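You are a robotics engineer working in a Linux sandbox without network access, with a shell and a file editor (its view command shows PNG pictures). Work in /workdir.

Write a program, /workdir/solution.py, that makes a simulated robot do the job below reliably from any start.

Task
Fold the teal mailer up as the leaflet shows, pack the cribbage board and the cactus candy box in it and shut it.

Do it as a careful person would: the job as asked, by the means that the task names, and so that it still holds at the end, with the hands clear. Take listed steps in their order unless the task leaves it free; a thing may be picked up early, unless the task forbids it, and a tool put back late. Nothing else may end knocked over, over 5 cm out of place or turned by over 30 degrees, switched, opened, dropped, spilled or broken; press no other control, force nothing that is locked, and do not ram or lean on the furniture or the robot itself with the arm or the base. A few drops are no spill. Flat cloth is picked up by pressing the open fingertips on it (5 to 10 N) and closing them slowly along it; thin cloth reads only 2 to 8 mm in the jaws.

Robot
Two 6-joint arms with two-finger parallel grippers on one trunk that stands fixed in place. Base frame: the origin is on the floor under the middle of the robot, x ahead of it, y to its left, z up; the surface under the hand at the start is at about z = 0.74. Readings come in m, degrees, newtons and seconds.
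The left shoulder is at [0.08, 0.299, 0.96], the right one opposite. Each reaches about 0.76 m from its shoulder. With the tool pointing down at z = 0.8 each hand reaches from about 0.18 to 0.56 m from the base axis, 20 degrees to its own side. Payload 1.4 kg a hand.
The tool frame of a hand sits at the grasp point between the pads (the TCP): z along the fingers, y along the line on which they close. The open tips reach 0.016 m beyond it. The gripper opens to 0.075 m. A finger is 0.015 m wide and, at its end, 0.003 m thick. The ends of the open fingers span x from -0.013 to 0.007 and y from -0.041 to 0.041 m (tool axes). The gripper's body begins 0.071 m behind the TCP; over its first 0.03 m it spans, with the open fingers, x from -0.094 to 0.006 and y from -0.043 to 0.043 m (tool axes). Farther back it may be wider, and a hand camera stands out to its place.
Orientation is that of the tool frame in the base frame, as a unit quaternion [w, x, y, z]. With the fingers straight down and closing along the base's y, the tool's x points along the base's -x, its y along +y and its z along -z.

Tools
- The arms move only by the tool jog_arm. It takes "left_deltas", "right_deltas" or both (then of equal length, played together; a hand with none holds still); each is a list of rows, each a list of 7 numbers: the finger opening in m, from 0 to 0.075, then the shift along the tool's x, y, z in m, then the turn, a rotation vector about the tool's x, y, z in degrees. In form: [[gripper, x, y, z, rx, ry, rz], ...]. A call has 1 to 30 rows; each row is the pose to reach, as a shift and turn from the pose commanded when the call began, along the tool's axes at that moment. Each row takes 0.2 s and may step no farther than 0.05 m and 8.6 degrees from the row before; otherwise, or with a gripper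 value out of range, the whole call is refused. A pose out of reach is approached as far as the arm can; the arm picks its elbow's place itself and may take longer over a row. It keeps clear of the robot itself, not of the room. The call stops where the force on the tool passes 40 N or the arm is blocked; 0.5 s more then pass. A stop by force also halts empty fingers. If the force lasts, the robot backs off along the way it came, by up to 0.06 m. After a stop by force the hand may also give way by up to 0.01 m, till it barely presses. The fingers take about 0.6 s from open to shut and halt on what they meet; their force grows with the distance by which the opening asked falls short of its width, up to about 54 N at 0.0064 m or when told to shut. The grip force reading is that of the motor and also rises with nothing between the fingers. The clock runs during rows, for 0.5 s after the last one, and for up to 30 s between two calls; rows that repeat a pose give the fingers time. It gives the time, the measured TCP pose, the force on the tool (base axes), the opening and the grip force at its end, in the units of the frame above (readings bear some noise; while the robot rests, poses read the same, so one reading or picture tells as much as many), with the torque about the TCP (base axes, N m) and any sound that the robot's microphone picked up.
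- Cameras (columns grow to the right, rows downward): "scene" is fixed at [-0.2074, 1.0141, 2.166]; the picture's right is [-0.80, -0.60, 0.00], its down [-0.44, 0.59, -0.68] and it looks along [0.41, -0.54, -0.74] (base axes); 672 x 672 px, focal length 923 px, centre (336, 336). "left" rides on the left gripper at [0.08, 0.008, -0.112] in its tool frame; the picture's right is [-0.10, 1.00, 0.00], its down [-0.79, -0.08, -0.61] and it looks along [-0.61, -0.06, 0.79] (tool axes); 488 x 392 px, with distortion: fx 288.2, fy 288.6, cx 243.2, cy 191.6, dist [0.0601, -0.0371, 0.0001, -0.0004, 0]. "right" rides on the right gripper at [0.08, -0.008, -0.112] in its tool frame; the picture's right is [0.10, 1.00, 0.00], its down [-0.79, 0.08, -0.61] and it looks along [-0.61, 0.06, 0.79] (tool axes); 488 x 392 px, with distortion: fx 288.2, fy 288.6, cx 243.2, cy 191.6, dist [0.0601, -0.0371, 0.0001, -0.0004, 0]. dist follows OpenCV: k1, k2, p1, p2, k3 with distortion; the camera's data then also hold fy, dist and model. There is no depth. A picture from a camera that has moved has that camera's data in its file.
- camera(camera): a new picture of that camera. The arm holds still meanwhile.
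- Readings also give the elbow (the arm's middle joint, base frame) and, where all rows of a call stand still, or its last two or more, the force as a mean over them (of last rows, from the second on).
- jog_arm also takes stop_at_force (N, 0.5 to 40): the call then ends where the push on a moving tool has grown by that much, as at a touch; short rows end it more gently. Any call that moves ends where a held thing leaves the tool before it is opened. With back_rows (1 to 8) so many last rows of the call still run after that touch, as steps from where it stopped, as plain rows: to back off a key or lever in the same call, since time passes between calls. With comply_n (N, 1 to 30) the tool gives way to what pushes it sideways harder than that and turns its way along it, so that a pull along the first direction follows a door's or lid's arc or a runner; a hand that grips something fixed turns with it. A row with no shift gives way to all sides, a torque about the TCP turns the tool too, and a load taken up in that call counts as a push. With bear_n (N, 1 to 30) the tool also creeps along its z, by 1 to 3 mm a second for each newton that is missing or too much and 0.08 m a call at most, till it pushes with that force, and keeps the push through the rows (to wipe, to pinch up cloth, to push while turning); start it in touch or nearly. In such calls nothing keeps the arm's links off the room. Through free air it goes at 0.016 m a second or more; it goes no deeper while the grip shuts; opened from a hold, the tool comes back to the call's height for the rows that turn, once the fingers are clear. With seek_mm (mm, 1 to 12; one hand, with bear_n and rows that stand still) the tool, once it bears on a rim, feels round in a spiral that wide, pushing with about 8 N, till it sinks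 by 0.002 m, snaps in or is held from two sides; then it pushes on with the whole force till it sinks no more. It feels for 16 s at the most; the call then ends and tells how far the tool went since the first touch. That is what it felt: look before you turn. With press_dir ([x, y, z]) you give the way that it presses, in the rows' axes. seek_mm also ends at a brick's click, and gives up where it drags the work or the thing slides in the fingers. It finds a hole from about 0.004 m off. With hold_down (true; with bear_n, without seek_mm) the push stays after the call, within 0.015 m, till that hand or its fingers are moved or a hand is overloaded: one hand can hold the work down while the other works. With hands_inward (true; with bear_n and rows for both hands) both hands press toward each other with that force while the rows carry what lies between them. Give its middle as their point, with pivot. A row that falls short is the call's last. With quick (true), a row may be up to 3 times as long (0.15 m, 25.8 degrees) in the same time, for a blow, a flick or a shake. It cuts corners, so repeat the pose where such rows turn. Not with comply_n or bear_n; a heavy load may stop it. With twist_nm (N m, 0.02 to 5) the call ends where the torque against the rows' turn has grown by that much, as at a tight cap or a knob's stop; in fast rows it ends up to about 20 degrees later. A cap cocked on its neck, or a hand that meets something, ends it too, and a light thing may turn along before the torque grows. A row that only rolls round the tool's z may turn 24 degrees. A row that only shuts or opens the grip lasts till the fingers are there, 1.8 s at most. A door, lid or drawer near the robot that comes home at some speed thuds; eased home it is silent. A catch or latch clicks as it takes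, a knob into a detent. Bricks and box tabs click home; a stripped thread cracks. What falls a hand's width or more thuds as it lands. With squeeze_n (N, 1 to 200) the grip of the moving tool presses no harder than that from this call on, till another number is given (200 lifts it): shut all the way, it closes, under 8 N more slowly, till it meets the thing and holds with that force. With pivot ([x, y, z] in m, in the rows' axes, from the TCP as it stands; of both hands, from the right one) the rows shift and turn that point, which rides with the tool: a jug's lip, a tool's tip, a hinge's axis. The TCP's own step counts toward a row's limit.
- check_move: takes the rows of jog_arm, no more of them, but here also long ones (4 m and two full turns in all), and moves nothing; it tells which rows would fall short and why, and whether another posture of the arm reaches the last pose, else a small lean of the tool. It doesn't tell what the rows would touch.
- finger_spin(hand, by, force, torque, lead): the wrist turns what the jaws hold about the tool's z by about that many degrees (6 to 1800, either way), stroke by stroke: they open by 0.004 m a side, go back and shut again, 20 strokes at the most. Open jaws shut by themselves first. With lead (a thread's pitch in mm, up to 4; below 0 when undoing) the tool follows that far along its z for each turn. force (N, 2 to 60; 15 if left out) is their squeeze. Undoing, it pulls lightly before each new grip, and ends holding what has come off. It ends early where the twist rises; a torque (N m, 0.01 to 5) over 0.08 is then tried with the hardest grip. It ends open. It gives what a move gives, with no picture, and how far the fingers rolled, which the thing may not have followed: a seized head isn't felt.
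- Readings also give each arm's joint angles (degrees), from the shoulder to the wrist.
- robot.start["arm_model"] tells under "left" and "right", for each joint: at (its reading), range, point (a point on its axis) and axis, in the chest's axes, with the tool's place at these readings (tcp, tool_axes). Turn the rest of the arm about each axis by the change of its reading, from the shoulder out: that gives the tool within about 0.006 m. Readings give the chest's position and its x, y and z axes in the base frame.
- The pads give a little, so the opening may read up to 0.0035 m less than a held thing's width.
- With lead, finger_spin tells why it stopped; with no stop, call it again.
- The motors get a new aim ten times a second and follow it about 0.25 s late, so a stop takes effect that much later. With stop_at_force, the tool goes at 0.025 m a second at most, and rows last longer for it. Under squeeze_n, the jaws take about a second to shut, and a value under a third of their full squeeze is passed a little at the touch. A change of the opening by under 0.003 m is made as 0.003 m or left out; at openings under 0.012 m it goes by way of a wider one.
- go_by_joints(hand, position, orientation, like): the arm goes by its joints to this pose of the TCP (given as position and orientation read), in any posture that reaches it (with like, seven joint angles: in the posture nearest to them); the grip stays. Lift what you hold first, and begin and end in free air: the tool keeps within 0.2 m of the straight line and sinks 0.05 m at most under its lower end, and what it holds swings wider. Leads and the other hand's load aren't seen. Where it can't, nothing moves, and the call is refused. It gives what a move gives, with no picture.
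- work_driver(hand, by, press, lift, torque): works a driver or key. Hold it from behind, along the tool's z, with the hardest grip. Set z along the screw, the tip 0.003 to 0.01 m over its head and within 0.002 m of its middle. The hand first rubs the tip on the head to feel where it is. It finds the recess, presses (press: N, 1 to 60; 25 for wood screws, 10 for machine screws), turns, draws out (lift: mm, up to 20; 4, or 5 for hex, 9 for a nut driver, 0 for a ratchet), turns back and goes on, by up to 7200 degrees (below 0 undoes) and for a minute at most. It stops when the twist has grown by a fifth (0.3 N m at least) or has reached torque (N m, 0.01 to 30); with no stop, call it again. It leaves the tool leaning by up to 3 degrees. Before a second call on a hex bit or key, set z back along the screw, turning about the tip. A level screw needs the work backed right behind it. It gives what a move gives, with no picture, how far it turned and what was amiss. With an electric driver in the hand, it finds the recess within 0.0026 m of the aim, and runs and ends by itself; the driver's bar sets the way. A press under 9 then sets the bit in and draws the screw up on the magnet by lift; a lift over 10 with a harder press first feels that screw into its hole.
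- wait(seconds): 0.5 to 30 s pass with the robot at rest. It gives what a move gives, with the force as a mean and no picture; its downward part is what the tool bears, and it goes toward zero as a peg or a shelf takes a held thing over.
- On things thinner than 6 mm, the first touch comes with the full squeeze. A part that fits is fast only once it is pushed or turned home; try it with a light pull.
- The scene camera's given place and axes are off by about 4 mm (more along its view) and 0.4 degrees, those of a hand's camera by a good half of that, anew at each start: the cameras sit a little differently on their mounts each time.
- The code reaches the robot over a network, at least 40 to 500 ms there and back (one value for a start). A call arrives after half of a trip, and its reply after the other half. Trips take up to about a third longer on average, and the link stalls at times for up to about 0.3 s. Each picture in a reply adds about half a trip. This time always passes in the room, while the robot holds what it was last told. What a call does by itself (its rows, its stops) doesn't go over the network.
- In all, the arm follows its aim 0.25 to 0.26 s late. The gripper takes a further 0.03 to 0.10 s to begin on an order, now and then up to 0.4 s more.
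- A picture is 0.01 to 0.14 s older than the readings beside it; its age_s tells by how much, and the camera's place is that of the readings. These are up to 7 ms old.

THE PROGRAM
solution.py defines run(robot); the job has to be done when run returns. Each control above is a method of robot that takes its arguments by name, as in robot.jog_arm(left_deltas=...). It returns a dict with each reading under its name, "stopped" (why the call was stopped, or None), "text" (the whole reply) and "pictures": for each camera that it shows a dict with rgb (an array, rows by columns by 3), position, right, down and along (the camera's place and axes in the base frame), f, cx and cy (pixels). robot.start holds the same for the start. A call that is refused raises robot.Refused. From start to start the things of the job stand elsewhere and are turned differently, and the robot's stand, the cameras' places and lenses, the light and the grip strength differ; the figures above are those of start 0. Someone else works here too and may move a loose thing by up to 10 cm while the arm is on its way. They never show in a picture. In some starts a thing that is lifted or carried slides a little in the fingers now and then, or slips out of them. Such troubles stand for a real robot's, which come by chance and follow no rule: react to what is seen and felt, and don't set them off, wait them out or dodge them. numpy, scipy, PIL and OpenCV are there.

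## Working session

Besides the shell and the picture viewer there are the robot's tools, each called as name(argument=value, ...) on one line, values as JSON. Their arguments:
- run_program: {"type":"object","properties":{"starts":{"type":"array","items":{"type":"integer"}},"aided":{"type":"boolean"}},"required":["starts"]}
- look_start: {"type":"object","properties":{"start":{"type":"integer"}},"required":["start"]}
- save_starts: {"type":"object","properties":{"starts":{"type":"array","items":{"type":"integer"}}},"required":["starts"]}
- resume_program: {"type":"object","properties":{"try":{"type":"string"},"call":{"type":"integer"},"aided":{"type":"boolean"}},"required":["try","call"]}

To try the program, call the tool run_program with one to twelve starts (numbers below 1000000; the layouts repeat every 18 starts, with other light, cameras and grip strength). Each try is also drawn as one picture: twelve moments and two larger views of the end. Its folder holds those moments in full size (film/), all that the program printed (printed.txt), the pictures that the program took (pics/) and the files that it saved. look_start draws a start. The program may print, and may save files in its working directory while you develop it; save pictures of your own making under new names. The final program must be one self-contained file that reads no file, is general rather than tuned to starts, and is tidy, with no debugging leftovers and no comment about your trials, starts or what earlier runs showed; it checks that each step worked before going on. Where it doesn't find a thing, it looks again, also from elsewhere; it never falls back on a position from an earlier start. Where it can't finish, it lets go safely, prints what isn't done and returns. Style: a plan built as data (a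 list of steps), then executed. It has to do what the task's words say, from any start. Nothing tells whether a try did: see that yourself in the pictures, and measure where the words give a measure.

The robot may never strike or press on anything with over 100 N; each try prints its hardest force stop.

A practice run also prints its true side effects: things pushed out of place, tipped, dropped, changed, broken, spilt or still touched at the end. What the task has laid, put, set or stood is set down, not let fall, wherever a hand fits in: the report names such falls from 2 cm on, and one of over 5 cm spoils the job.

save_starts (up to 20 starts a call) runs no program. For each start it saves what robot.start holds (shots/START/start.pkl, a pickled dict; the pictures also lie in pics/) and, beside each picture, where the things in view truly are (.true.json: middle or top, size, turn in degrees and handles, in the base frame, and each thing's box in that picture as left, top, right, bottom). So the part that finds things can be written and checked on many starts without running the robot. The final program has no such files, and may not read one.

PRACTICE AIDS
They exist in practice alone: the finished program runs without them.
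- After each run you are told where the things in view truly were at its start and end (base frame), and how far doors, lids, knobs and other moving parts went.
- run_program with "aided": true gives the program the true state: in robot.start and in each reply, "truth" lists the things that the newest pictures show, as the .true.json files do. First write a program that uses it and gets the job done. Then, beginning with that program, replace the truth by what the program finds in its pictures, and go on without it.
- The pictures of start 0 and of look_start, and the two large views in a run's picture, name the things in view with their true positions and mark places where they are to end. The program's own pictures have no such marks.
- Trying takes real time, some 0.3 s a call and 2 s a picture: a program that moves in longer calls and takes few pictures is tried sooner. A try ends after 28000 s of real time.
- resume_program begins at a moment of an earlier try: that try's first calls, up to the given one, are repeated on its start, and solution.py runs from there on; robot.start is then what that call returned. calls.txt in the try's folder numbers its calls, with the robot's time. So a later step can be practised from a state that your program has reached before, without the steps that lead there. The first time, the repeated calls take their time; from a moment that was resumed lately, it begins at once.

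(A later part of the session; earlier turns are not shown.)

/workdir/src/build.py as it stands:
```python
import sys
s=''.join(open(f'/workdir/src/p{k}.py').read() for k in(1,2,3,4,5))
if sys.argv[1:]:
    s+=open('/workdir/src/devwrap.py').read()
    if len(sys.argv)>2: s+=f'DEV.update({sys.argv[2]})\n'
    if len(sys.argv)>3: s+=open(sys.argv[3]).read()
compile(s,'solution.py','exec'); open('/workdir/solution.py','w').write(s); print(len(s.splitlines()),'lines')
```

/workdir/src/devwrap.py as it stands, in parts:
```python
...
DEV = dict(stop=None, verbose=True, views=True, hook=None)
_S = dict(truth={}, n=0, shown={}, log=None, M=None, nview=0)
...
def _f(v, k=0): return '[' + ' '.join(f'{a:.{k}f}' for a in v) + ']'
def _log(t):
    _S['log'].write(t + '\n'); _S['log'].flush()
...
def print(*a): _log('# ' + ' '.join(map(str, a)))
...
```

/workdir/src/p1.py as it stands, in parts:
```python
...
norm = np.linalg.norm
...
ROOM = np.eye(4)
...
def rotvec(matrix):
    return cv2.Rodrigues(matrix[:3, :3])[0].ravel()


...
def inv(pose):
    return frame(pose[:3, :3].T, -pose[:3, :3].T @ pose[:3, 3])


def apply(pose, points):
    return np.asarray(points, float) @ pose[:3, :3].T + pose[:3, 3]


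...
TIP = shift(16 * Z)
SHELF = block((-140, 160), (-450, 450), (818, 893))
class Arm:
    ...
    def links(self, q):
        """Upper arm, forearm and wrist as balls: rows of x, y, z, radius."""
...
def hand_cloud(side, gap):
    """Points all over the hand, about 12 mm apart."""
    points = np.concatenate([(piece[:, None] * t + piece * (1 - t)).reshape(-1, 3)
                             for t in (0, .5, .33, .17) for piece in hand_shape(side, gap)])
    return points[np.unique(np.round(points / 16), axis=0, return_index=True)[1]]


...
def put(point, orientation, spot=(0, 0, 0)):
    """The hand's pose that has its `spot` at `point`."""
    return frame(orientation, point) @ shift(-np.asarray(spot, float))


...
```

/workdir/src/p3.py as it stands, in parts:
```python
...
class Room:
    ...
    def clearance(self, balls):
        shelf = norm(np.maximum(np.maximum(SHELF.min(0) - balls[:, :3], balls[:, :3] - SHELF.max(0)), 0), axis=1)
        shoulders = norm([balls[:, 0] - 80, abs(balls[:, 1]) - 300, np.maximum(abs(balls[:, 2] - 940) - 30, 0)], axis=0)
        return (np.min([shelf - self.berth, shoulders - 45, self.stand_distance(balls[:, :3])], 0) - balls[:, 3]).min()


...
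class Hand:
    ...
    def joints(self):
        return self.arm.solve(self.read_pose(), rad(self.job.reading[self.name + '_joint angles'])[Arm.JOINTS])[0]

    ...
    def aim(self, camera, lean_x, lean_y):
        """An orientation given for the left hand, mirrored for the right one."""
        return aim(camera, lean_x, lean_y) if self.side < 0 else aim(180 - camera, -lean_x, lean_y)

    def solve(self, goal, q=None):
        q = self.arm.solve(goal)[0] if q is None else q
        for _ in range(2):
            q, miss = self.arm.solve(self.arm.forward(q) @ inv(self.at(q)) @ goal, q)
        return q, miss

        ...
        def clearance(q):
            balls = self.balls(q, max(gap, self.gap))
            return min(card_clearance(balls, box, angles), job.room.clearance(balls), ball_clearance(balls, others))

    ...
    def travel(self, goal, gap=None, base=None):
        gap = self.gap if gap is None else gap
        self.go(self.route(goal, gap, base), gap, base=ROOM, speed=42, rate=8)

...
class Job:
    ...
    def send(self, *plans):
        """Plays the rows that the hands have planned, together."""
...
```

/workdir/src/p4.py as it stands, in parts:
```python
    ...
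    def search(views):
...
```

run_program(starts=[0,1,2,3,5,10], aided=true)

```text
start 0: the program ran to its end; ended at 1180 s after 507 calls; force stops 0; side effects: none; picture: runs/106_start0/film.png
truly, at the start (base frame, m): teal mailer middle [0.438, 0.17, 0.741], turned -80.0 degrees; cribbage board middle [0.697, 0.408, 0.748], turned -89.0 degrees; teal mailer inside top [0.442, 0.17, 0.743], turned -80.0 degrees; cactus candy box middle [0.48, -0.247, 0.749], turned 151.0 degrees; teal mailer left front ear middle [0.339, 0.261, 0.741], turned to -0.0 degrees (shut 90.0, open 0.0); teal mailer left outer wall middle [0.417, 0.288, 0.741], turned to -0.0 degrees (shut 90.0, open 0.0); teal mailer left wall top middle [0.411, 0.322, 0.741], turned to -0.0 degrees (shut 90.0, open 0.0); teal mailer left inner wall middle [0.405, 0.355, 0.741], turned to -0.0 degrees (shut 90.0, open 0.0); teal mailer front wall middle [0.357, 0.155, 0.741], turned to 0.0 degrees (shut 90.0, open 0.0); teal mailer left back ear middle [0.499, 0.29, 0.741], turned to 0.0 degrees (shut 90.0, open 0.0); teal mailer back wall middle [0.52, 0.185, 0.741], turned to -0.0 degrees (shut 90.0, open 0.0); teal mailer left lid wing middle [0.582, 0.298, 0.741], turned to 0.0 degrees (shut 90.0, open 0.0); teal mailer right front ear middle [0.377, 0.049, 0.741], turned to -0.0 degrees (shut 90.0, open 0.0); teal mailer lid middle [0.6, 0.199, 0.741], turned to -0.0 degrees (shut 90.0, open 0.0); teal mailer right outer wall middle [0.46, 0.052, 0.741], turned to -0.0 degrees (shut 90.0, open 0.0); teal mailer right back ear middle [0.538, 0.079, 0.741], turned to 0.0 degrees (shut 90.0, open 0.0)
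truly, at the end (base frame, m): teal mailer left wall top middle [0.372, 0.135, 0.805], turned to 81.7 degrees (shut 90.0, open 0.0); teal mailer left outer wall middle [0.373, 0.138, 0.773], turned to 89.6 degrees (shut 90.0, open 0.0); teal mailer left inner wall middle [0.372, 0.131, 0.775], turned to 97.6 degrees (shut 90.0, open 0.0); teal mailer left lid wing middle [0.373, 0.127, 0.779], turned to 89.1 degrees (shut 90.0, open 0.0); teal mailer lid middle [0.367, 0.049, 0.802], turned to 91.4 degrees (shut 90.0, open 0.0); teal mailer front wall middle [0.315, 0.053, 0.773], turned to 89.2 degrees (shut 90.0, open 0.0); teal mailer right wall top middle [0.361, -0.036, 0.805], turned to 86.5 degrees (shut 90.0, open 0.0); teal mailer right outer wall middle [0.361, -0.039, 0.773], turned to 89.6 degrees (shut 90.0, open 0.0); teal mailer right lid wing middle [0.363, -0.028, 0.779], turned to 89.7 degrees (shut 90.0, open 0.0); teal mailer back wall middle [0.417, 0.046, 0.773], turned to 91.2 degrees (shut 90.0, open 0.0)
truly, parts that move: teal mailer left front ear turns from 90 (shut) to 0 (open) degrees: -0 at the start, -5.5 to 151.6 on the way, 89.4 at the end; teal mailer left outer wall turns from 90 (shut) to 0 (open) degrees: -0 at the start, -0 to 90.4 on the way, 89.6 at the end; teal mailer left wall top turns from 90 (shut) to 0 (open) degrees: -0 at the start, -0.1 to 99 on the way, 81.7 at the end; teal mailer left inner wall turns from 90 (shut) to 0 (open) degrees: -0 at the start, -0 to 110.7 on the way, 97.6 at the end; teal mailer front wall turns from 90 (shut) to 0 (open) degrees: 0 at the start, 0 to 138.7 on the way, 89.2 at the end; teal mailer left back ear turns from 90 (shut) to 0 (open) degrees: 0 at the start, -7 to 141.4 on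 the way, 89.5 at the end; teal mailer back wall turns from 90 (shut) to 0 (open) degrees: -0 at the start, -0 to 138.4 on the way, 91.2 at the end; teal mailer left lid wing turns from 90 (shut) to 0 (open) degrees: 0 at the start, 0 to 149.9 on the way, 89.1 at the end
DONE
box[367 49 -94] err[-0 -1 0] fr=88 ba=91 li=91 fl=85(88) lfe=90 lbe=90 lo=90 lt=84 li=94(98) lw=88 rfe=90 rbe=90 ro=90 rt=83(86) ri=94 rw=91

start 1: the program ran to its end; ended at 867 s after 485 calls; force stops 0; side effects: none; picture: runs/106_start1/film.png
truly, at the start (base frame, m): teal mailer middle [0.398, -0.004, 0.741], turned -119.0 degrees; cribbage board middle [0.611, 0.167, 0.748], turned 176.0 degrees; teal mailer inside top [0.401, -0.006, 0.743], turned -119.0 degrees; cactus candy box middle [0.41, -0.441, 0.749], turned 29.0 degrees; teal mailer right inner wall middle [0.306, -0.169, 0.741], turned to -0.0 degrees (shut 90.0, open 0.0); teal mailer right wall top middle [0.323, -0.14, 0.741], turned to -0.0 degrees (shut 90.0, open 0.0); teal mailer right outer wall middle [0.34, -0.109, 0.741], turned to -0.0 degrees (shut 90.0, open 0.0); teal mailer right front ear middle [0.274, -0.059, 0.741], turned to -0.0 degrees (shut 90.0, open 0.0); teal mailer right back ear middle [0.417, -0.138, 0.741], turned to 0.0 degrees (shut 90.0, open 0.0); teal mailer right lid wing middle [0.493, -0.171, 0.741], turned to 0.0 degrees (shut 90.0, open 0.0); teal mailer front wall middle [0.325, 0.036, 0.741], turned to 0.0 degrees (shut 90.0, open 0.0); teal mailer back wall middle [0.471, -0.045, 0.741], turned to -0.0 degrees (shut 90.0, open 0.0); teal mailer left front ear middle [0.378, 0.129, 0.741], turned to -0.0 degrees (shut 90.0, open 0.0); teal mailer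 lid middle [0.542, -0.084, 0.741], turned to -0.0 degrees (shut 90.0, open 0.0); teal mailer left inner wall middle [0.489, 0.161, 0.741], turned to -0.0 degrees (shut 90.0, open 0.0); teal mailer left wall top middle [0.473, 0.131, 0.741], turned to -0.0 degrees (shut 90.0, open 0.0)
truly, at the end (base frame, m): teal mailer middle [0.342, -0.085, 0.741], turned -63.0 degrees; cribbage board middle [0.345, -0.087, 0.751], turned 118.0 degrees; teal mailer inside top [0.346, -0.083, 0.743], turned -63.0 degrees; cactus candy box middle [0.341, -0.081, 0.769], turned 116.0 degrees; teal mailer right wall top middle [0.381, -0.161, 0.805], turned to 80.3 degrees (shut 90.0, open 0.0); teal mailer right front ear middle [0.355, -0.174, 0.772], turned to 89.5 degrees (shut 90.0, open 0.0); teal mailer right lid wing middle [0.435, -0.151, 0.854], turned to 0.1 degrees (shut 90.0, open 0.0); teal mailer right outer wall middle [0.382, -0.164, 0.773], turned to 89.6 degrees (shut 90.0, open 0.0); teal mailer right inner wall middle [0.379, -0.158, 0.775], turned to 99.0 degrees (shut 90.0, open 0.0); teal mailer front wall middle [0.296, -0.108, 0.773], turned to 89.4 degrees (shut 90.0, open 0.0); teal mailer tuck flap middle [0.391, -0.06, 0.932], turned to 0.1 degrees (shut 90.0, open 0.0); teal mailer lid middle [0.39, -0.061, 0.854], turned to -0.8 degrees (shut 90.0, open 0.0); teal mailer back wall middle [0.389, -0.062, 0.773], turned to 89.6 degrees (shut 90.0, open 0.0); teal mailer left lid wing middle [0.334, -0.002, 0.855], turned to 89.0 degrees (shut 90.0, open 0.0); teal mailer left wall top middle [0.304, -0.009, 0.805], turned to 81.6 degrees (shut 90.0, open 0.0); teal mailer left inner wall middle [0.306, -0.012, 0.775], turned to 97.7 degrees (shut 90.0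, open 0.0)
truly, parts that move: teal mailer right inner wall turns from 90 (shut) to 0 (open) degrees: -0 at the start, -0.1 to 111 on the way, 99 at the end; teal mailer right wall top turns from 90 (shut) to 0 (open) degrees: -0 at the start, -0 to 89.4 on the way, 80.3 at the end; teal mailer right outer wall turns from 90 (shut) to 0 (open) degrees: -0 at the start, -0.1 to 90.4 on the way, 89.6 at the end; teal mailer right front ear turns from 90 (shut) to 0 (open) degrees: -0 at the start, -3.7 to 152.4 on the way, 89.5 at the end; teal mailer right back ear turns from 90 (shut) to 0 (open) degrees: 0 at the start, -6.6 to 148.8 on the way, 89.5 at the end; teal mailer right lid wing turns from 90 (shut) to 0 (open) degrees: 0 at the start, 0 to 1.1 on the way, 0.1 at the end; teal mailer front wall turns from 90 (shut) to 0 (open) degrees: 0 at the start, 0 to 137.5 on the way, 89.4 at the end; teal mailer back wall turns from 90 (shut) to 0 (open) degrees: -0 at the start, -0.1 to 139.1 on the way, 89.6 at the end
not done: fold the lid's right wing in
box[339 -81 -63] err[-3 4 -0] fr=89 ba=90 li=-3 lfe=90 lbe=90 lo=90 lt=84 li=94(98) lw=89 rfe=90 rbe=90 ro=90 rt=83(80) ri=94(99)

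start 2: the program ran to its end; ended at 964 s after 534 calls; force stops 1, the hardest at 40 N; side effects: none; picture: runs/106_start2/film.png
truly, at the start (base frame, m): teal mailer middle [0.257, 0.151, 0.741], turned -120.0 degrees; cribbage board middle [0.412, 0.395, 0.748], turned 127.0 degrees; teal mailer inside top [0.261, 0.149, 0.743], turned -120.0 degrees; cactus candy box middle [0.369, -0.272, 0.749], turned -40.0 degrees; teal mailer right back ear middle [0.274, 0.017, 0.741], turned to 0.0 degrees (shut 90.0, open 0.0); teal mailer right lid wing middle [0.349, -0.018, 0.741], turned to 0.0 degrees (shut 90.0, open 0.0); teal mailer right wall top middle [0.18, 0.016, 0.741], turned to -0.0 degrees (shut 90.0, open 0.0); teal mailer right outer wall middle [0.197, 0.047, 0.741], turned to -0.0 degrees (shut 90.0, open 0.0); teal mailer right inner wall middle [0.163, -0.013, 0.741], turned to -0.0 degrees (shut 90.0, open 0.0); teal mailer back wall middle [0.329, 0.109, 0.741], turned to -0.0 degrees (shut 90.0, open 0.0); teal mailer lid middle [0.4, 0.068, 0.741], turned to -0.0 degrees (shut 90.0, open 0.0); teal mailer tuck flap middle [0.467, 0.03, 0.741], turned to -0.0 degrees (shut 90.0, open 0.0); teal mailer front wall middle [0.186, 0.192, 0.741], turned to 0.0 degrees (shut 90.0, open 0.0); teal mailer left front ear middle [0.24, 0.284, 0.741], turned to -0.0 degrees (shut 90.0, open 0.0); teal mailer left inner wall middle [0.351, 0.314, 0.741], turned to -0.0 degrees (shut 90.0, open 0.0); teal mailer left back ear middle [0.382, 0.203, 0.741], turned to 0.0 degrees (shut 90.0, open 0.0)
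truly, at the end (base frame, m): teal mailer left wall top middle [0.361, 0.132, 0.805], turned to 81.5 degrees (shut 90.0, open 0.0); teal mailer left outer wall middle [0.361, 0.136, 0.773], turned to 89.6 degrees (shut 90.0, open 0.0); teal mailer left inner wall middle [0.361, 0.128, 0.775], turned to 97.8 degrees (shut 90.0, open 0.0); teal mailer left lid wing middle [0.363, 0.124, 0.779], turned to 89.7 degrees (shut 90.0, open 0.0); teal mailer lid middle [0.361, 0.047, 0.802], turned to 91.4 degrees (shut 90.0, open 0.0); teal mailer front wall middle [0.309, 0.047, 0.773], turned to 89.2 degrees (shut 90.0, open 0.0); teal mailer right wall top middle [0.36, -0.038, 0.805], turned to 85.9 degrees (shut 90.0, open 0.0); mailer leaflet middle [0.589, -0.275, 0.873], turned -90.0 degrees; teal mailer right outer wall middle [0.36, -0.042, 0.773], turned to 89.6 degrees (shut 90.0, open 0.0); teal mailer back wall middle [0.412, 0.047, 0.773], turned to 91.2 degrees (shut 90.0, open 0.0); teal mailer right lid wing middle [0.362, -0.029, 0.779], turned to 91.2 degrees (shut 90.0, open 0.0)
truly, parts that move: teal mailer right back ear turns from 90 (shut) to 0 (open) degrees: 0 at the start, -5.1 to 150.5 on the way, 89.4 at the end; teal mailer right lid wing turns from 90 (shut) to 0 (open) degrees: 0 at the start, 0 to 154.2 on the way, 91.2 at the end; teal mailer right wall top turns from 90 (shut) to 0 (open) degrees: -0 at the start, -0.1 to 91.5 on the way, 85.9 at the end; teal mailer right outer wall turns from 90 (shut) to 0 (open) degrees: -0 at the start, -0 to 90.4 on the way, 89.6 at the end; teal mailer right inner wall turns from 90 (shut) to 0 (open) degrees: -0 at the start, -0.1 to 110.1 on the way, 93.1 at the end; teal mailer back wall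 turns from 90 (shut) to 0 (open) degrees: -0 at the start, -0.1 to 138.2 on the way, 91.2 at the end; teal mailer lid turns from 90 (shut) to 0 (open) degrees: -0 at the start, -4.2 to 91.5 on the way, 91.4 at the end; teal mailer tuck flap turns from 90 (shut) to 0 (open) degrees: -0 at the start, -0 to 130.8 on the way, 88.2 at the end
DONE
box[365 52 -90] err[4 5 -0] fr=88 ba=91 li=93 fl=85(88) lfe=90 lbe=90 lo=90 lt=84 li=94(98) lw=90 rfe=90 rbe=90 ro=90 rt=83(86) ri=94 rw=93

start 3: the program ran to its end; ended at 1019 s after 536 calls; force stops 0; side effects: prize box front is still touched; picture: runs/106_start3/film.png
truly, at the start (base frame, m): teal mailer middle [0.34, 0.192, 0.741], turned -153.0 degrees; cribbage board middle [0.514, 0.361, 0.748], turned -156.0 degrees; teal mailer inside top [0.342, 0.188, 0.743], turned -153.0 degrees; cactus candy box middle [0.281, -0.259, 0.749], turned 154.0 degrees; teal mailer right lid wing middle [0.325, 0.0, 0.741], turned to 0.0 degrees (shut 90.0, open 0.0); teal mailer right back ear middle [0.281, 0.071, 0.741], turned to 0.0 degrees (shut 90.0, open 0.0); teal mailer right wall top middle [0.202, 0.122, 0.741], turned to -0.0 degrees (shut 90.0, open 0.0); teal mailer right outer wall middle [0.233, 0.138, 0.741], turned to -0.0 degrees (shut 90.0, open 0.0); teal mailer right inner wall middle [0.171, 0.107, 0.741], turned to -0.0 degrees (shut 90.0, open 0.0); teal mailer lid middle [0.414, 0.045, 0.741], turned to -0.0 degrees (shut 90.0, open 0.0); teal mailer back wall middle [0.377, 0.118, 0.741], turned to -0.0 degrees (shut 90.0, open 0.0); teal mailer front wall middle [0.302, 0.266, 0.741], turned to 0.0 degrees (shut 90.0, open 0.0); teal mailer tuck flap middle [0.449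, -0.024, 0.741], turned to -0.0 degrees (shut 90.0, open 0.0); teal mailer right front ear middle [0.207, 0.216, 0.741], turned to -0.0 degrees (shut 90.0, open 0.0); teal mailer left front ear middle [0.399, 0.313, 0.741], turned to -0.0 degrees (shut 90.0, open 0.0); teal mailer left outer wall middle [0.447, 0.246, 0.741], turned to -0.0 degrees (shut 90.0, open 0.0)
truly, at the end (base frame, m): teal mailer middle [0.325, -0.081, 0.741], turned -63.0 degrees; cribbage board middle [0.328, -0.083, 0.751], turned 117.0 degrees; teal mailer inside top [0.328, -0.079, 0.743], turned -63.0 degrees; cactus candy box middle [0.324, -0.082, 0.769], turned -64.0 degrees; teal mailer front wall middle [0.279, -0.104, 0.773], turned to 90.0 degrees (shut 90.0, open 0.0); teal mailer left wall top middle [0.287, -0.005, 0.805], turned to 81.9 degrees (shut 90.0, open 0.0); teal mailer left inner wall middle [0.288, -0.008, 0.775], turned to 97.4 degrees (shut 90.0, open 0.0); teal mailer left outer wall middle [0.285, -0.002, 0.773], turned to 89.6 degrees (shut 90.0, open 0.0); teal mailer left lid wing middle [0.317, 0.002, 0.855], turned to 90.2 degrees (shut 90.0, open 0.0); teal mailer back wall middle [0.371, -0.058, 0.773], turned to 89.5 degrees (shut 90.0, open 0.0); teal mailer lid middle [0.372, -0.057, 0.854], turned to -0.9 degrees (shut 90.0, open 0.0); teal mailer right front ear middle [0.337, -0.17, 0.772], turned to 89.4 degrees (shut 90.0, open 0.0); teal mailer right inner wall middle [0.361, -0.154, 0.774], turned to 94.3 degrees (shut 90.0, open 0.0); teal mailer right wall top middle [0.363, -0.157, 0.805], turned to 85.0 degrees (shut 90.0, open 0.0); teal mailer right outer wall middle [0.364, -0.16, 0.773], turned to 89.6 degrees (shut 90.0, open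 0.0); teal mailer right back ear middle [0.389, -0.144, 0.772], turned to 89.4 degrees (shut 90.0, open 0.0)
truly, parts that move: teal mailer right lid wing turns from 90 (shut) to 0 (open) degrees: 0 at the start, -0.1 to 1.4 on the way, 0.7 at the end; teal mailer right back ear turns from 90 (shut) to 0 (open) degrees: 0 at the start, -5.1 to 148.8 on the way, 89.4 at the end; teal mailer right wall top turns from 90 (shut) to 0 (open) degrees: -0 at the start, -0.1 to 86.7 on the way, 85 at the end; teal mailer right outer wall turns from 90 (shut) to 0 (open) degrees: -0 at the start, -0 to 90.4 on the way, 89.6 at the end; teal mailer right inner wall turns from 90 (shut) to 0 (open) degrees: -0 at the start, -0.1 to 108.8 on the way, 94.3 at the end; teal mailer lid turns from 90 (shut) to 0 (open) degrees: -0 at the start, -3.8 to 3.4 on the way, -0.9 at the end; teal mailer back wall turns from 90 (shut) to 0 (open) degrees: -0 at the start, -0.1 to 138.2 on the way, 89.5 at the end; teal mailer front wall turns from 90 (shut) to 0 (open) degrees: 0 at the start, 0 to 137.4 on the way, 90 at the end
stopped
box[336 -84 -63] err[11 -3 -0] fr=89 ba=88 lfe=90 lbe=90 lo=90 lt=83 li=94(97) lw=88 rfe=90 rbe=90 ro=90 rt=84 ri=94 rw=3(1)

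start 5: the program ran to its end; ended at 822 s after 401 calls; force stops 0; side effects: prize box front is still touched; picture: runs/106_start5/film.png
truly, at the start (base frame, m): teal mailer middle [0.484, 0.18, 0.741], turned 169.0 degrees; cribbage board middle [0.334, 0.357, 0.748], turned -169.0 degrees; teal mailer inside top [0.483, 0.176, 0.743], turned 169.0 degrees; cactus candy box middle [0.335, -0.272, 0.749], turned -49.0 degrees; teal mailer right inner wall middle [0.298, 0.216, 0.741], turned to -0.0 degrees (shut 90.0, open 0.0); teal mailer right wall top middle [0.332, 0.21, 0.741], turned to -0.0 degrees (shut 90.0, open 0.0); teal mailer right lid wing middle [0.354, 0.038, 0.741], turned to 0.0 degrees (shut 90.0, open 0.0); teal mailer right outer wall middle [0.366, 0.203, 0.741], turned to -0.0 degrees (shut 90.0, open 0.0); teal mailer right front ear middle [0.394, 0.281, 0.741], turned to -0.0 degrees (shut 90.0, open 0.0); teal mailer right back ear middle [0.362, 0.12, 0.741], turned to 0.0 degrees (shut 90.0, open 0.0); teal mailer tuck flap middle [0.437, -0.058, 0.741], turned to -0.0 degrees (shut 90.0, open 0.0); teal mailer lid middle [0.452, 0.018, 0.741], turned to -0.0 degrees (shut 90.0, open 0.0); teal mailer front wall middle [0.499, 0.261, 0.741], turned to 0.0 degrees (shut 90.0, open 0.0); teal mailer back wall middle [0.468, 0.098, 0.741], turned to -0.0 degrees (shut 90.0, open 0.0); teal mailer left lid wing middle [0.55, 0.0, 0.741], turned to 0.0 degrees (shut 90.0, open 0.0); teal mailer left front ear middle [0.605, 0.239, 0.741], turned to -0.0 degrees (shut 90.0, open 0.0)
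truly, at the end (base frame, m): teal mailer middle [0.369, 0.031, 0.742], turned -94.0 degrees; cribbage board middle [0.319, 0.406, 0.748], turned -180.0 degrees; cactus candy box middle [0.292, -0.409, 0.749], turned -1.0 degrees; teal mailer left wall top middle [0.375, 0.116, 0.806], turned to 69.8 degrees (shut 90.0, open 0.0); teal mailer front wall middle [0.318, 0.034, 0.773], turned to 90.5 degrees (shut 90.0, open 0.0); teal mailer left lid wing middle [0.426, 0.128, 0.854], turned to 0.9 degrees (shut 90.0, open 0.0); teal mailer right wall top middle [0.364, -0.054, 0.805], turned to 86.4 degrees (shut 90.0, open 0.0); teal mailer right outer wall middle [0.364, -0.057, 0.773], turned to 89.6 degrees (shut 90.0, open 0.0); teal mailer left inner wall middle [0.374, 0.111, 0.776], turned to 106.7 degrees (shut 90.0, open 0.0); teal mailer left outer wall middle [0.375, 0.119, 0.773], turned to 89.7 degrees (shut 90.0, open 0.0); teal mailer left back ear middle [0.403, 0.114, 0.772], turned to 89.5 degrees (shut 90.0, open 0.0); teal mailer lid middle [0.42, 0.028, 0.854], turned to -0.2 degrees (shut 90.0, open 0.0); teal mailer back wall middle [0.42, 0.028, 0.773], turned to 90.1 degrees (shut 90.0, open 0.0); teal mailer tuck flap middle [0.42, 0.028, 0.932], turned to 0.1 degrees (shut 90.0, open 0.0); teal mailer right lid wing middle [0.414, -0.072, 0.854], turned to -1.2 degrees (shut 90.0, open 0.0)
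truly, parts that move: teal mailer right inner wall turns from 90 (shut) to 0 (open) degrees: -0 at the start, -0.2 to 111 on the way, 92.9 at the end; teal mailer right wall top turns from 90 (shut) to 0 (open) degrees: -0 at the start, -0.2 to 88.6 on the way, 86.4 at the end; teal mailer right lid wing turns from 90 (shut) to 0 (open) degrees: 0 at the start, -1.5 to 1.1 on the way, -1.2 at the end; teal mailer right outer wall turns from 90 (shut) to 0 (open) degrees: -0 at the start, -0.1 to 90.4 on the way, 89.6 at the end; teal mailer right front ear turns from 90 (shut) to 0 (open) degrees: -0 at the start, -4.5 to 162.6 on the way, 89.5 at the end; teal mailer right back ear turns from 90 (shut) to 0 (open) degrees: 0 at the start, -5.6 to 150.7 on the way, 89.4 at the end; teal mailer tuck flap turns from 90 (shut) to 0 (open) degrees: -0 at the start, -0 to 0.2 on the way, 0.1 at the end; teal mailer lid turns from 90 (shut) to 0 (open) degrees: -0 at the start, -0.4 to 3.4 on the way, -0.2 at the end
stopped
box[375 31 -94] err[6 -0 0] fr=89 ba=89 li=2 lfe=89 lbe=87 lo=89 lt=91(70) li=96(107) rfe=90 rbe=90 ro=89 rt=84 ri=94

start 10: the program ran to its end; ended at 102 s after 67 calls; force stops 0; side effects: prize box left back ear is still touched; picture: runs/106_start10/film.png
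truly, at the start (base frame, m): teal mailer middle [0.47, 0.033, 0.741], turned 47.0 degrees; cribbage board middle [0.316, 0.357, 0.748], turned -155.0 degrees; teal mailer inside top [0.467, 0.036, 0.743], turned 47.0 degrees; cactus candy box middle [0.323, -0.207, 0.749], turned 82.0 degrees; teal mailer lid middle [0.349, 0.145, 0.741], turned to -0.0 degrees (shut 90.0, open 0.0); teal mailer tuck flap middle [0.292, 0.197, 0.741], turned to -0.0 degrees (shut 90.0, open 0.0); teal mailer right lid wing middle [0.417, 0.218, 0.741], turned to 0.0 degrees (shut 90.0, open 0.0); teal mailer back wall middle [0.408, 0.09, 0.741], turned to -0.0 degrees (shut 90.0, open 0.0); teal mailer right back ear middle [0.483, 0.168, 0.741], turned to 0.0 degrees (shut 90.0, open 0.0); teal mailer left lid wing middle [0.281, 0.071, 0.741], turned to 0.0 degrees (shut 90.0, open 0.0); teal mailer left back ear middle [0.337, 0.01, 0.741], turned to 0.0 degrees (shut 90.0, open 0.0); teal mailer left inner wall middle [0.342, -0.105, 0.741], turned to -0.0 degrees (shut 90.0, open 0.0); teal mailer left wall top middle [0.365, -0.081, 0.741], turned to -0.0 degrees (shut 90.0, open 0.0); teal mailer left outer wall middle [0.388, -0.055, 0.741], turned to -0.0 degrees (shut 90.0, open 0.0); teal mailer right outer wall middle [0.551, 0.122, 0.741], turned to -0.0 degrees (shut 90.0, open 0.0); teal mailer right wall top middle [0.575, 0.147, 0.741], turned to -0.0 degrees (shut 90.0, open 0.0)
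truly, at the end (base frame, m): teal mailer middle [0.441, 0.121, 0.742], turned 15.0 degrees; cribbage board middle [0.334, 0.41, 0.748], turned -180.0 degrees; teal mailer inside top [0.44, 0.125, 0.743], turned 15.0 degrees; cactus candy box middle [0.304, -0.409, 0.749], turned 0.0 degrees; teal mailer left back ear middle [0.316, 0.172, 0.741], turned to -0.0 degrees (shut 90.0, open 0.0); teal mailer left outer wall middle [0.326, 0.09, 0.742], turned to 0.0 degrees (shut 90.0, open 0.0); teal mailer left wall top middle [0.292, 0.081, 0.742], turned to 0.4 degrees (shut 90.0, open 0.0); teal mailer left inner wall middle [0.259, 0.072, 0.742], turned to -0.0 degrees (shut 90.0, open 0.0); teal mailer left lid wing middle [0.302, 0.254, 0.742], turned to 0.1 degrees (shut 90.0, open 0.0); teal mailer back wall middle [0.42, 0.202, 0.742], turned to 0.0 degrees (shut 90.0, open 0.0); teal mailer lid middle [0.398, 0.28, 0.742], turned to -0.0 degrees (shut 90.0, open 0.0); teal mailer left front ear middle [0.359, 0.014, 0.742], turned to 0.0 degrees (shut 90.0, open 0.0); teal mailer tuck flap middle [0.378, 0.355, 0.742], turned to -0.0 degrees (shut 90.0, open 0.0); teal mailer front wall middle [0.463, 0.041, 0.742], turned to 0.0 degrees (shut 90.0, open 0.0); teal mailer right lid wing middle [0.495, 0.306, 0.742], turned to 0.1 degrees (shut 90.0, open 0.0); teal mailer right back ear middle [0.524, 0.228, 0.742], turned to 0.1 degrees (shut 90.0, open 0.0)
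truly, parts that move: teal mailer lid turns from 90 (shut) to 0 (open) degrees: -0 at the start, -0 to -0 on the way, -0 at the end; teal mailer tuck flap turns from 90 (shut) to 0 (open) degrees: -0 at the start, -0.1 to -0 on the way, -0 at the end; teal mailer right lid wing turns from 90 (shut) to 0 (open) degrees: 0 at the start, 0 to 0.1 on the way, 0.1 at the end; teal mailer back wall turns from 90 (shut) to 0 (open) degrees: -0 at the start, -0 to -0 on the way, 0 at the end; teal mailer right back ear turns from 90 (shut) to 0 (open) degrees: 0 at the start, 0 to 0.1 on the way, 0.1 at the end; teal mailer left lid wing turns from 90 (shut) to 0 (open) degrees: 0 at the start, 0 to 0.1 on the way, 0.1 at the end; teal mailer left back ear turns from 90 (shut) to 0 (open) degrees: 0 at the start, -0.2 to 0 on the way, -0 at the end; teal mailer left inner wall turns from 90 (shut) to 0 (open) degrees: -0 at the start, -0 to -0 on the way, -0 at the end
stopped
box[465 35 47] err[24 -86 32]
```

```bash
cd /workdir && cat > sm <<'EOF'
#!/usr/bin/env python3
import sys,glob,re
for d in sorted(glob.glob(f'/workdir/runs/{sys.argv[1]}*'),key=lambda d:(d.split('_')[0],int(d.split('start')[1]))):
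    L=open(d+'/log.txt').read().splitlines(); out=[]; n=0; last=None; bad=0
    for l in L:
        m=re.match(r'\s+(\d+) ',l)
        if m: n=int(m.group(1))
        if l.startswith('=='):
            name=l[3:].split(' |')[0]; c=re.search(r'call (\d+)',l).group(1)
            sh=''.join(w[0] if w not in('left','right') else w[0].upper() for w in name.replace("lid's",'').split() if w not in('the','in','over','home'))
            out.append(f'{sh}{c}' if sh!=last else f'+{c}'); last=sh
        elif 'TROUBLE' in l: out.append(f'[!{n} {l.split("TROUBLE ")[1][:70]}]')
        elif l.startswith('#   ') and not any(l[4:40] in o for o in out[-1:]): out.append(f'[r!{n} {l[4:70]}]')
        elif 'BAD' in l: out.append(f'b{n}')
        elif "'heard'" in l: out.append('<'+re.search(r"'heard': '([^']*)'",l).group(1)+f'{n}>')
        elif 'Traceback' in l: out.append('CRASH '+L[-3][:150])
    t=[l for l in L if l.startswith('==')][-1]
    print(d.split('/')[-1],re.search(r't=\d+ real=\d+ cpu=\d+',t).group(0),' '.join(out))
EOF
chmod +x sm; ./sm 106
```

```text
106_start0 t=1180 real=1079 cpu=122 fmai0 pcba13 +23 sbip35 lfw47 +66 +78 +92 rfw104 mfwsu116 rbw131 +155 mbwsu179 fRbe194 fRfe216 rRsw232 pRt281 <click285> fLbe288 fLfe317 rLsw333 b352 <click360> pcb365 b382 +392 b401 fLw411 fRw432 btf461 sl485 E507
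106_start1 t=867 real=853 cpu=113 fmai0 pcba13 sbip25 lfw38 +58 +71 +84 rfw96 mfwsu108 rbw123 +147 mbwsu171 fRbe186 fRfe208 rRsw224 pRt269 <click273> fLbe276 fLfe305 rLsw321 <click346> pcb352 b369 +379 b388 fLw398 fRw419 [!436 the right hand cannot reach] +445 [!454 the right hand cannot reach] +463 [!472 the right hand cannot reach] E485
106_start2 t=964 real=962 cpu=125 fmai0 pcba13 sbip25 +38 lfw49 +69 +81 rfw93 [!97 a move was stopped: stopped in row 3 (left hand): the force on the too] lfw106 rfw122 mfwsu134 rbw150 mbwsu174 fRbe189 fRfe211 rRsw227 pRt277 rRsw289 pRt313 <click317> fLbe320 fLfe349 rLsw365 <click388> pcb394 +419 b428 fLw438 fRw459 btf488 sl512 E534
106_start3 t=996 real=919 cpu=126 fmai0 pcba13 +25 sbip37 +51 +62 lfw73 +93 +108 +120 +132 +145 rfw157 mfwsu169 rbw184 mbwsu208 fRbe224 fRfe246 rRsw262 pRt307 <click311> fLbe314 fLfe343 rLsw359 <click382> pcb387 +412 [!422 the candy box is not in the hand] pcba431 pcb443 b452 fLw462 fRw483 [!500 the right hand cannot reach] +509 [!518 the right hand cannot reach] +527 [!536 the right hand cannot reach]
106_start5 t=821 real=748 cpu=77 fmai0 pcba13 +25 sbip37 +50 +61 +72 lfw83 +103 +115 +127 +140 rfw152 mfwsu164 rbw179 mbwsu203 fRbe218 fRfe240 rRsw256 pRt302 <click306> fLbe309 fLfe338 rLsw354 pLt386 [!389 a move was stopped: out of reach] +392 [!393 a move was stopped: out of reach] +396 [!397 a move was stopped: out of reach] +400 [!401 a move was stopped: out of reach]
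106_start10 t=101 real=65 cpu=11 fmai0 pcba13 +25 sbip37 [!46 a move was stopped: out of reach] +58 [!59 a move was stopped: out of reach] +62 [!63 a move was stopped: out of reach] +66 [!67 a move was stopped: out of reach]
```

```bash
cd /workdir && ./lg 106_start1/ 429 437; ./lg 106_start3 495 500 | head -12; echo; W=330 ./lg 106_start5 376 394; echo; W=330 ./lg 106_start10 36 59
```

```text
495 take_hold |l[-41 -54 41] e[-1 -2 -1] F[-1 -1 0] g30.0/0 
496 take_hold |l[-41 -53 41] e[-1 -1 0] F[-1 -1 1] g2.6/59 li=-1
  place [335 -85 -64] usual (335, -85, -64) strain 0.00
497 carry |l[-41 -53 0] e[-1 -1 0] F[-2 0 2] g2.6/59 
498 carry |l[91 -72 1] e[-1 0 1] F[-1 -1 1] g2.6/59 M[326 -79 -63 0] 
499 LOOK l 59/99 l[2 -1 -2] box[335 -84 -64] err[9 -5 -1] fr=89 ba=87 li=3(-1) fl=-3(0) lw=88(90)
500 station |l[-40 -53 -2] e[-2 -1 0] F[-4 0 5] g2.6/59 
TROUBLE the right hand cannot reach
#   the right hand cannot reach

376 roll_side |l[-84 -2 20] e[0 1 0] F[1 1 -2] g12.1/4 lt=70 li=107
  ! {'stopped': 'stopped in row 1 (left hand): the held thing left the tool; the commanded pose is now the measured one', 'stopped in row 1 (left hand)': 'the held thing left the tool; the commanded pose is now the measured one'}
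378 roll_side |l[-84 -4 21] e[0 -1 1] F[-2 0 -2] g9.0/22 li=110
379 roll_side |l[-83 -4 17] e[1 -1 5] F[-2 -3 3] g10.1/3 
380 roll_side |l[-84 -3 18] e[1 0 6] F[0 0 -1] g26.1/0 
381 roll_side |l[-84 -4 86] e[0 -1 -1] F[0 1 0] g26.1/0 
382 inspect_side |l[-85 -26 119] e[0 -1 -2] F[0 0 -1] g26.1/0 
385 LOOK lrs 249/310 l[-1 0 0] r[-1 1 1] box[375 31 -94] err[6 -1 0] fr=89 ba=89 lbe=87 lt=93(70) li=105(109) lw=4(1)
  inspect lo90>89 lt75>93 li105>105 251/312 | lo52>52 lt50>50 li62>62 215/345 | lo20>17 lt3>3 li3>3 220/348
386 rest |l[-271 -104 192] e[2 0 1] F[0 0 0] g26.1/0 
== press the left tab home | call 386 t=802 real=725 cpu=76 | box[375 31 -94] err[6 -1 0] fr=89 ba=89 lbe=87 lt=93(70) li=105(108) lw=4(1)
387 press_tab |l[-88 0 101] e[-6 0 1] F[-3 0 7] 
388 LOOK l 133/143 l[-1 0 -1] box[375 31 -94] err[6 -1 0] fr=89 ba=89 li=2 lbe=87 lt=91(70) li=96(108)
  ! {'left hand out of reach, approached as far as the arm can': 'row 1 (row 1: the arm would meet the other arm; short by 0.01 m and 0.0 degrees)'}
389 press_tab |l[-89 0 100] e[0 0 0] F[-5 -2 9] 
TROUBLE a move was stopped: out of reach
#   a move was stopped: out of reach
  ! {'left hand out of reach, approached as far as the arm can': 'row 1 (row 1: the arm would meet the other arm; short by 0.008 m and 1.0 degrees)'}
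390 clear_hands |l[-89 0 100] e[0 0 0] F[-5 -1 9] 
#   a move was stopped: out of reach
  ! {'left hand out of reach, approached as far as the arm can': 'row 1 (row 1: the arm would meet the other arm; short by 0.007 m and 1.0 degrees)'}
391 clear_hands |l[-89 0 100] e[0 0 0] F[-5 -1 9] 
#   a move was stopped: out of reach
  ! {'left hand out of reach, approached as far as the arm can': 'row 1 (row 1: the arm would meet the other arm; short by 0.007 m and 1.0 degrees)'}
392 clear_hands |l[-89 0 100] e[0 0 0] F[-6 -2 9] 
#   a move was stopped: out of reach
== press the left tab home | call 392 t=812 real=737 cpu=76 | box[375 31 -94] err[6 -1 0] fr=89 ba=89 li=2 lbe=87 lt=91(70) li=96(108)
  ! {'left hand out of reach, approached as far as the arm can': 'row 1 (row 1: the arm would meet the other arm; short by 0.015 m and 2.0 degrees)'}
393 press_tab |l[-89 0 100] e[0 0 0] F[-5 -2 10] 
TROUBLE a move was stopped: out of reach
#   a move was stopped: out of reach
  ! {'left hand out of reach, approached as far as the arm can': 'row 1 (row 1: the arm would meet the other arm; short by 0.009 m and 1.0 degrees)'}
394 clear_hands |l[-89 0 100] e[0 0 0] F[-6 -2 9] 
#   a move was stopped: out of reach
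  ! {'left hand out of reach, approached as far as the arm can': 'row 1 (row 1: the arm would meet the other arm; short by 0.009 m and 1.0 degrees)'}

36 set_down |r[-439 -180 92] e[1 0 1] F[1 1 0] g64.6/0 
37 ITEM candy 1v [298 -408 180] err[-6 1 0]
== slide the blank into place | call 37 t=59 real=39 cpu=9 | box[466 36 47] err[-4 3 0] 
38 rest |l[82 316 192] e[0 1 1] F[0 0 -1] g51.2/0 
39 rest |r[-373 -103 193] e[0 1 0] F[-1 0 -1] g64.6/0 
40 slide_blank |l[37 248 54] e[-2 1 -1] F[0 0 0] 
41 slide_blank |r[-115 42 57] e[1 3 2] F[-2 1 0] 
42 LOOK l 113/119 l[3 0 -1] box[465 35 47] err[-5 2 0] 
43 LOOK r 172/186 r[3 -4 -2] box[465 35 47] err[-5 2 0] 
44 slide_blank |l[38 246 10] e[-1 -1 0] F[0 0 1] |r[-117 39 9] e[0 0 0] F[-1 0 0] 
45 slide_blank |l[37 248 3] e[-2 1 -1] F[0 0 7] |r[-120 38 2] e[-3 -1 -3] F[1 -1 9] 
  ! {'right hand out of reach, approached as far as the arm can': "row 18 (row 18: the arm would meet the robot's body; short by 0.006 m and 1.0 degrees)"}
46 slide_blank |l[247 263 6] e[0 0 0] F[-4 1 5] |r[-16 192 4] e[0 0 0] F[0 -1 5] M[442 121 15 0] 
TROUBLE a move was stopped: out of reach
#   a move was stopped: out of reach
47 clear_hands |l[247 264 6] e[0 0 0] F[-4 1 6] 
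48 clear_hands |l[247 264 6] e[1 0 0] F[-5 1 8] 
49 clear_hands |l[257 263 61] e[12 -1 -15] F[-2 0 -1] 
  ! {'right hand out of reach, approached as far as the arm can': "row 1 (row 1: the arm would meet the robot's body; short by 0.008 m and 1.0 degrees)"}
50 clear_hands |r[-16 193 4] e[0 0 0] F[0 -1 7] 
#   a move was stopped: out of reach
51 clear_hands |l[262 257 76] e[5 -5 15] F[1 -1 0] 
52 clear_hands |l[262 257 76] e[6 -5 15] F[0 0 0] 
53 clear_hands |l[255 260 143] e[4 -4 12] F[0 0 -1] 
  ! {'right hand out of reach, approached as far as the arm can': "row 1 (row 1: the arm would meet the robot's body; short by 0.009 m and 1.0 degrees)"}
54 clear_hands |r[-16 193 4] e[0 0 0] F[-1 -2 8] 
#   a move was stopped: out of reach
55 clear_hands |l[254 256 149] e[-1 -4 6] F[0 1 0] 
56 clear_hands |l[254 256 149] e[-1 -4 6] F[-1 1 -1] 
57 clear_hands |l[246 258 218] e[-3 -5 5] F[0 0 0] 
  ! {'right hand out of reach, approached as far as the arm can': "row 1 (row 1: the arm would meet the robot's body; short by 0.009 m and 1.0 degrees)"}
58 clear_hands |r[-16 193 4] e[0 0 0] F[-1 -2 8] 
#   a move was stopped: out of reach
== slide the blank into place | call 58 t=91 real=59 cpu=10 | box[465 35 47] err[24 -86 32] 
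  ! {'left hand out of reach, approached as far as the arm can': 'row 9 (row 9: the arm would meet the other arm; short by 0.013 m and 0.0 degrees)'}
59 slide_blank |l[48 228 79] e[0 0 0] F[1 0 0] 
TROUBLE a move was stopped: out of reach
#   a move was stopped: out of reach
  ! {'left hand out of reach, approached as far as the arm can': 'row 1 (row 1: the arm would meet the other arm; short by 0.004 m and 1.0 degrees)'}awk: fatal: cannot open file `/workdir/runs/106_start1/solution.py/log.txt' for reading: Not a directory
```

```bash
cd /workdir && sed -n '44,50p' runs/106_start10/calls.txt | cut -c1-250; cat > src/h_probe.py <<'EOF'
def _probe(job, hand, poses, tag):
    steps = [TIP @ inv(hand.sent) @ p @ inv(TIP) for p in poses]
    rows = [np.r_[0, s[:3, 3] / 1000, np.degrees(rotvec(s))].tolist() for s in steps]
    try: r = job.robot.check_move(**{hand.name + '_deltas': rows})
    except Exception as e: return _log(f'{tag} refused {e}')
    if not _S.get('shown1'): _log(r['text'][:700]); _S['shown1'] = 1
    m = re.search(r'row (\d+): ([^;]*); short by ([\d.]+) m', r['text'])
    if not m: return _log(f'{tag} free ' + r['text'][:80])
    k = int(m.group(1)) - 1; q = hand.arm.solve(poses[k])[0]
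    b = np.r_[np.insert(apply(poses[k], hand_cloud(hand.side, 0)), 3, 2, 1), hand.arm.links(q)[8:]]
    o = hand.other; ob = np.r_[np.insert(apply(o.sent, hand_cloud(o.side, 0)), 3, 2, 1), o.arm.links(o.arm.solve(o.sent, o.joints())[0])[8:]]
    sh = norm(np.maximum(np.maximum(SHELF.min(0) - b[:, :3], b[:, :3] - SHELF.max(0)), 0), axis=1) - b[:, 3]
    D = cdist(b[:, :3], ob[:, :3]) - b[:, 3:] - ob[:, 3]; i, j = np.unravel_index(D.argmin(), D.shape)
    _log(f"{tag} row {k} {m.group(2)[-16:]} short {m.group(3)} tip{_f(poses[k][:3, 3])} shelf {sh.min():.0f} at{_f(b[sh.argmin()])} room {job.room.clearance(b):.0f} other {D.min():.0f} {_f(apply(inv(poses[k]), b[i, :3]))}{_f(apply(inv(o.sent), ob[j, :3]))}")
def _hook(job):
    h = job.right
    job.send(*((e, [(e.sent, 0)] * 4, False) for e in job.hands.values()))
    h.gap = job.left.gap = 0
    job.left.travel(put((330, 520, 950), aim(180)), 0, ROOM)
    for y in (-300, -100, 0, 100, 160):
        for az, lx, z in ((190, 0, 740), (190, -10, 720), (0, 0, 740), (90, 0, 740), (180, 0, 830), (90, -40, 780)):
            if lx == -40 and y not in (-100, 0): continue
            ly = -20 * (y > 50)
            _probe(job, h, [put((x, y, z), aim(az, lx, ly)) for x in range(380, 200, -6)], f'y{y} az{az} lx{lx} z{z}')
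    for laz, ll in ((180, 0), (90, 0), (270, 30)):
        job.left.travel(put((400, 60, 880), aim(laz, 0, ll)), 0, ROOM)
        for az, l, z in ((180, 0, 880), (270, 0, 880), (90, 0, 880), (270, -30, 860), (180, 0, 800)):
            _probe(job, h, [put((400, y, z), aim(az, 0, l)) for y in np.r_[-300, -230:60:10]], f'L{laz}/{ll} R{az}/{l}/{z}')
DEV['hook'] = _hook
EOF
python3 src/build.py dev "halt=1" src/h_probe.py
```

```text
44 70.0 s jog_arm
45 71.5 s jog_arm
46 75.8 s jog_arm
47 76.9 s jog_arm
48 78.1 s jog_arm
49 80.0 s jog_arm
50 80.9 s jog_arm
2410 lines
```

run_program(starts=[10], aided=true)

```text
start 10: the program ran to its end; ended at 19 s after 36 calls; force stops 0; side effects: none; picture: runs/107_start10/film.png
truly, at the start (base frame, m): teal mailer middle [0.47, 0.033, 0.741], turned 47.0 degrees; cribbage board middle [0.316, 0.357, 0.748], turned -155.0 degrees; teal mailer inside top [0.467, 0.036, 0.743], turned 47.0 degrees; cactus candy box middle [0.323, -0.207, 0.749], turned 82.0 degrees; teal mailer lid middle [0.349, 0.145, 0.741], turned to -0.0 degrees (shut 90.0, open 0.0); teal mailer tuck flap middle [0.292, 0.197, 0.741], turned to -0.0 degrees (shut 90.0, open 0.0); teal mailer right lid wing middle [0.417, 0.218, 0.741], turned to 0.0 degrees (shut 90.0, open 0.0); teal mailer back wall middle [0.408, 0.09, 0.741], turned to -0.0 degrees (shut 90.0, open 0.0); teal mailer right back ear middle [0.483, 0.168, 0.741], turned to 0.0 degrees (shut 90.0, open 0.0); teal mailer left lid wing middle [0.281, 0.071, 0.741], turned to 0.0 degrees (shut 90.0, open 0.0); teal mailer left back ear middle [0.337, 0.01, 0.741], turned to 0.0 degrees (shut 90.0, open 0.0); teal mailer left inner wall middle [0.342, -0.105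, 0.741], turned to -0.0 degrees (shut 90.0, open 0.0); teal mailer left wall top middle [0.365, -0.081, 0.741], turned to -0.0 degrees (shut 90.0, open 0.0); teal mailer left outer wall middle [0.388, -0.055, 0.741], turned to -0.0 degrees (shut 90.0, open 0.0); teal mailer right outer wall middle [0.551, 0.122, 0.741], turned to -0.0 degrees (shut 90.0, open 0.0); teal mailer right wall top middle [0.575, 0.147, 0.741], turned to -0.0 degrees (shut 90.0, open 0.0)
truly, at the end (base frame, m): teal mailer middle [0.47, 0.033, 0.741], turned 47.0 degrees; cribbage board middle [0.316, 0.357, 0.748], turned -155.0 degrees; teal mailer inside top [0.467, 0.036, 0.743], turned 47.0 degrees; cactus candy box middle [0.323, -0.207, 0.749], turned 82.0 degrees; teal mailer back wall middle [0.408, 0.09, 0.741], turned to -0.0 degrees (shut 90.0, open 0.0); teal mailer lid middle [0.349, 0.145, 0.741], turned to -0.0 degrees (shut 90.0, open 0.0); teal mailer left back ear middle [0.337, 0.01, 0.741], turned to 0.0 degrees (shut 90.0, open 0.0); teal mailer right back ear middle [0.483, 0.168, 0.741], turned to 0.0 degrees (shut 90.0, open 0.0); teal mailer left lid wing middle [0.281, 0.071, 0.741], turned to 0.0 degrees (shut 90.0, open 0.0); teal mailer right lid wing middle [0.417, 0.218, 0.741], turned to 0.0 degrees (shut 90.0, open 0.0); teal mailer left outer wall middle [0.388, -0.055, 0.741], turned to -0.0 degrees (shut 90.0, open 0.0); teal mailer right outer wall middle [0.551, 0.122, 0.741], turned to -0.0 degrees (shut 90.0, open 0.0); teal mailer tuck flap middle [0.292, 0.197, 0.741], turned to -0.0 degrees (shut 90.0, open 0.0); teal mailer front wall middle [0.53, -0.023, 0.741], turned to 0.0 degrees (shut 90.0, open 0.0); teal mailer left wall top middle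 [0.365, -0.081, 0.741], turned to -0.0 degrees (shut 90.0, open 0.0); teal mailer right wall top middle [0.575, 0.147, 0.741], turned to -0.0 degrees (shut 90.0, open 0.0)
truly, parts that move: teal mailer lid turns from 90 (shut) to 0 (open) degrees: -0 at the start, -0 to -0 on the way, -0 at the end; teal mailer tuck flap turns from 90 (shut) to 0 (open) degrees: -0 at the start, -0 to -0 on the way, -0 at the end; teal mailer right lid wing turns from 90 (shut) to 0 (open) degrees: 0 at the start, 0 to 0 on the way, 0 at the end; teal mailer back wall turns from 90 (shut) to 0 (open) degrees: -0 at the start, -0 to -0 on the way, -0 at the end; teal mailer right back ear turns from 90 (shut) to 0 (open) degrees: 0 at the start, 0 to 0 on the way, 0 at the end; teal mailer left lid wing turns from 90 (shut) to 0 (open) degrees: 0 at the start, 0 to 0 on the way, 0 at the end; teal mailer left back ear turns from 90 (shut) to 0 (open) degrees: 0 at the start, 0 to 0 on the way, 0 at the end; teal mailer left inner wall turns from 90 (shut) to 0 (open) degrees: -0 at the start, -0 to -0 on the way, -0 at the end
^^^^^^^^^^^^
  File "solution.py", line 956, in travel
    self.go(self.route(goal, gap, base), gap, base=ROOM, speed=42, rate=8)
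    ~~~~~~~^^^^^^^^^^^^^^^^^^^^^^^^^^^^^^^^^^^^^^^^^^^^^^^^^^^^^^^^^^^^^^^
  File "solution.py", line 915, in go
    self.job.send(self.plan(*args, **options))
    ~~~~~~~~~~~~~^^^^^^^^^^^^^^^^^^^^^^^^^^^^^
  File "solution.py", line 2270, in _send
    _send0(job, *plans)
    ~~~~~~^^^^^^^^^^^^^
  File "solution.py", line 1069, in send
    raise Trouble(f'a move was stopped: {reply["stopped"] or "out of reach"}')
<run_path>.Trouble: a move was stopped: out of reach

box[0 0 0] err[-470 -33 -47]
```

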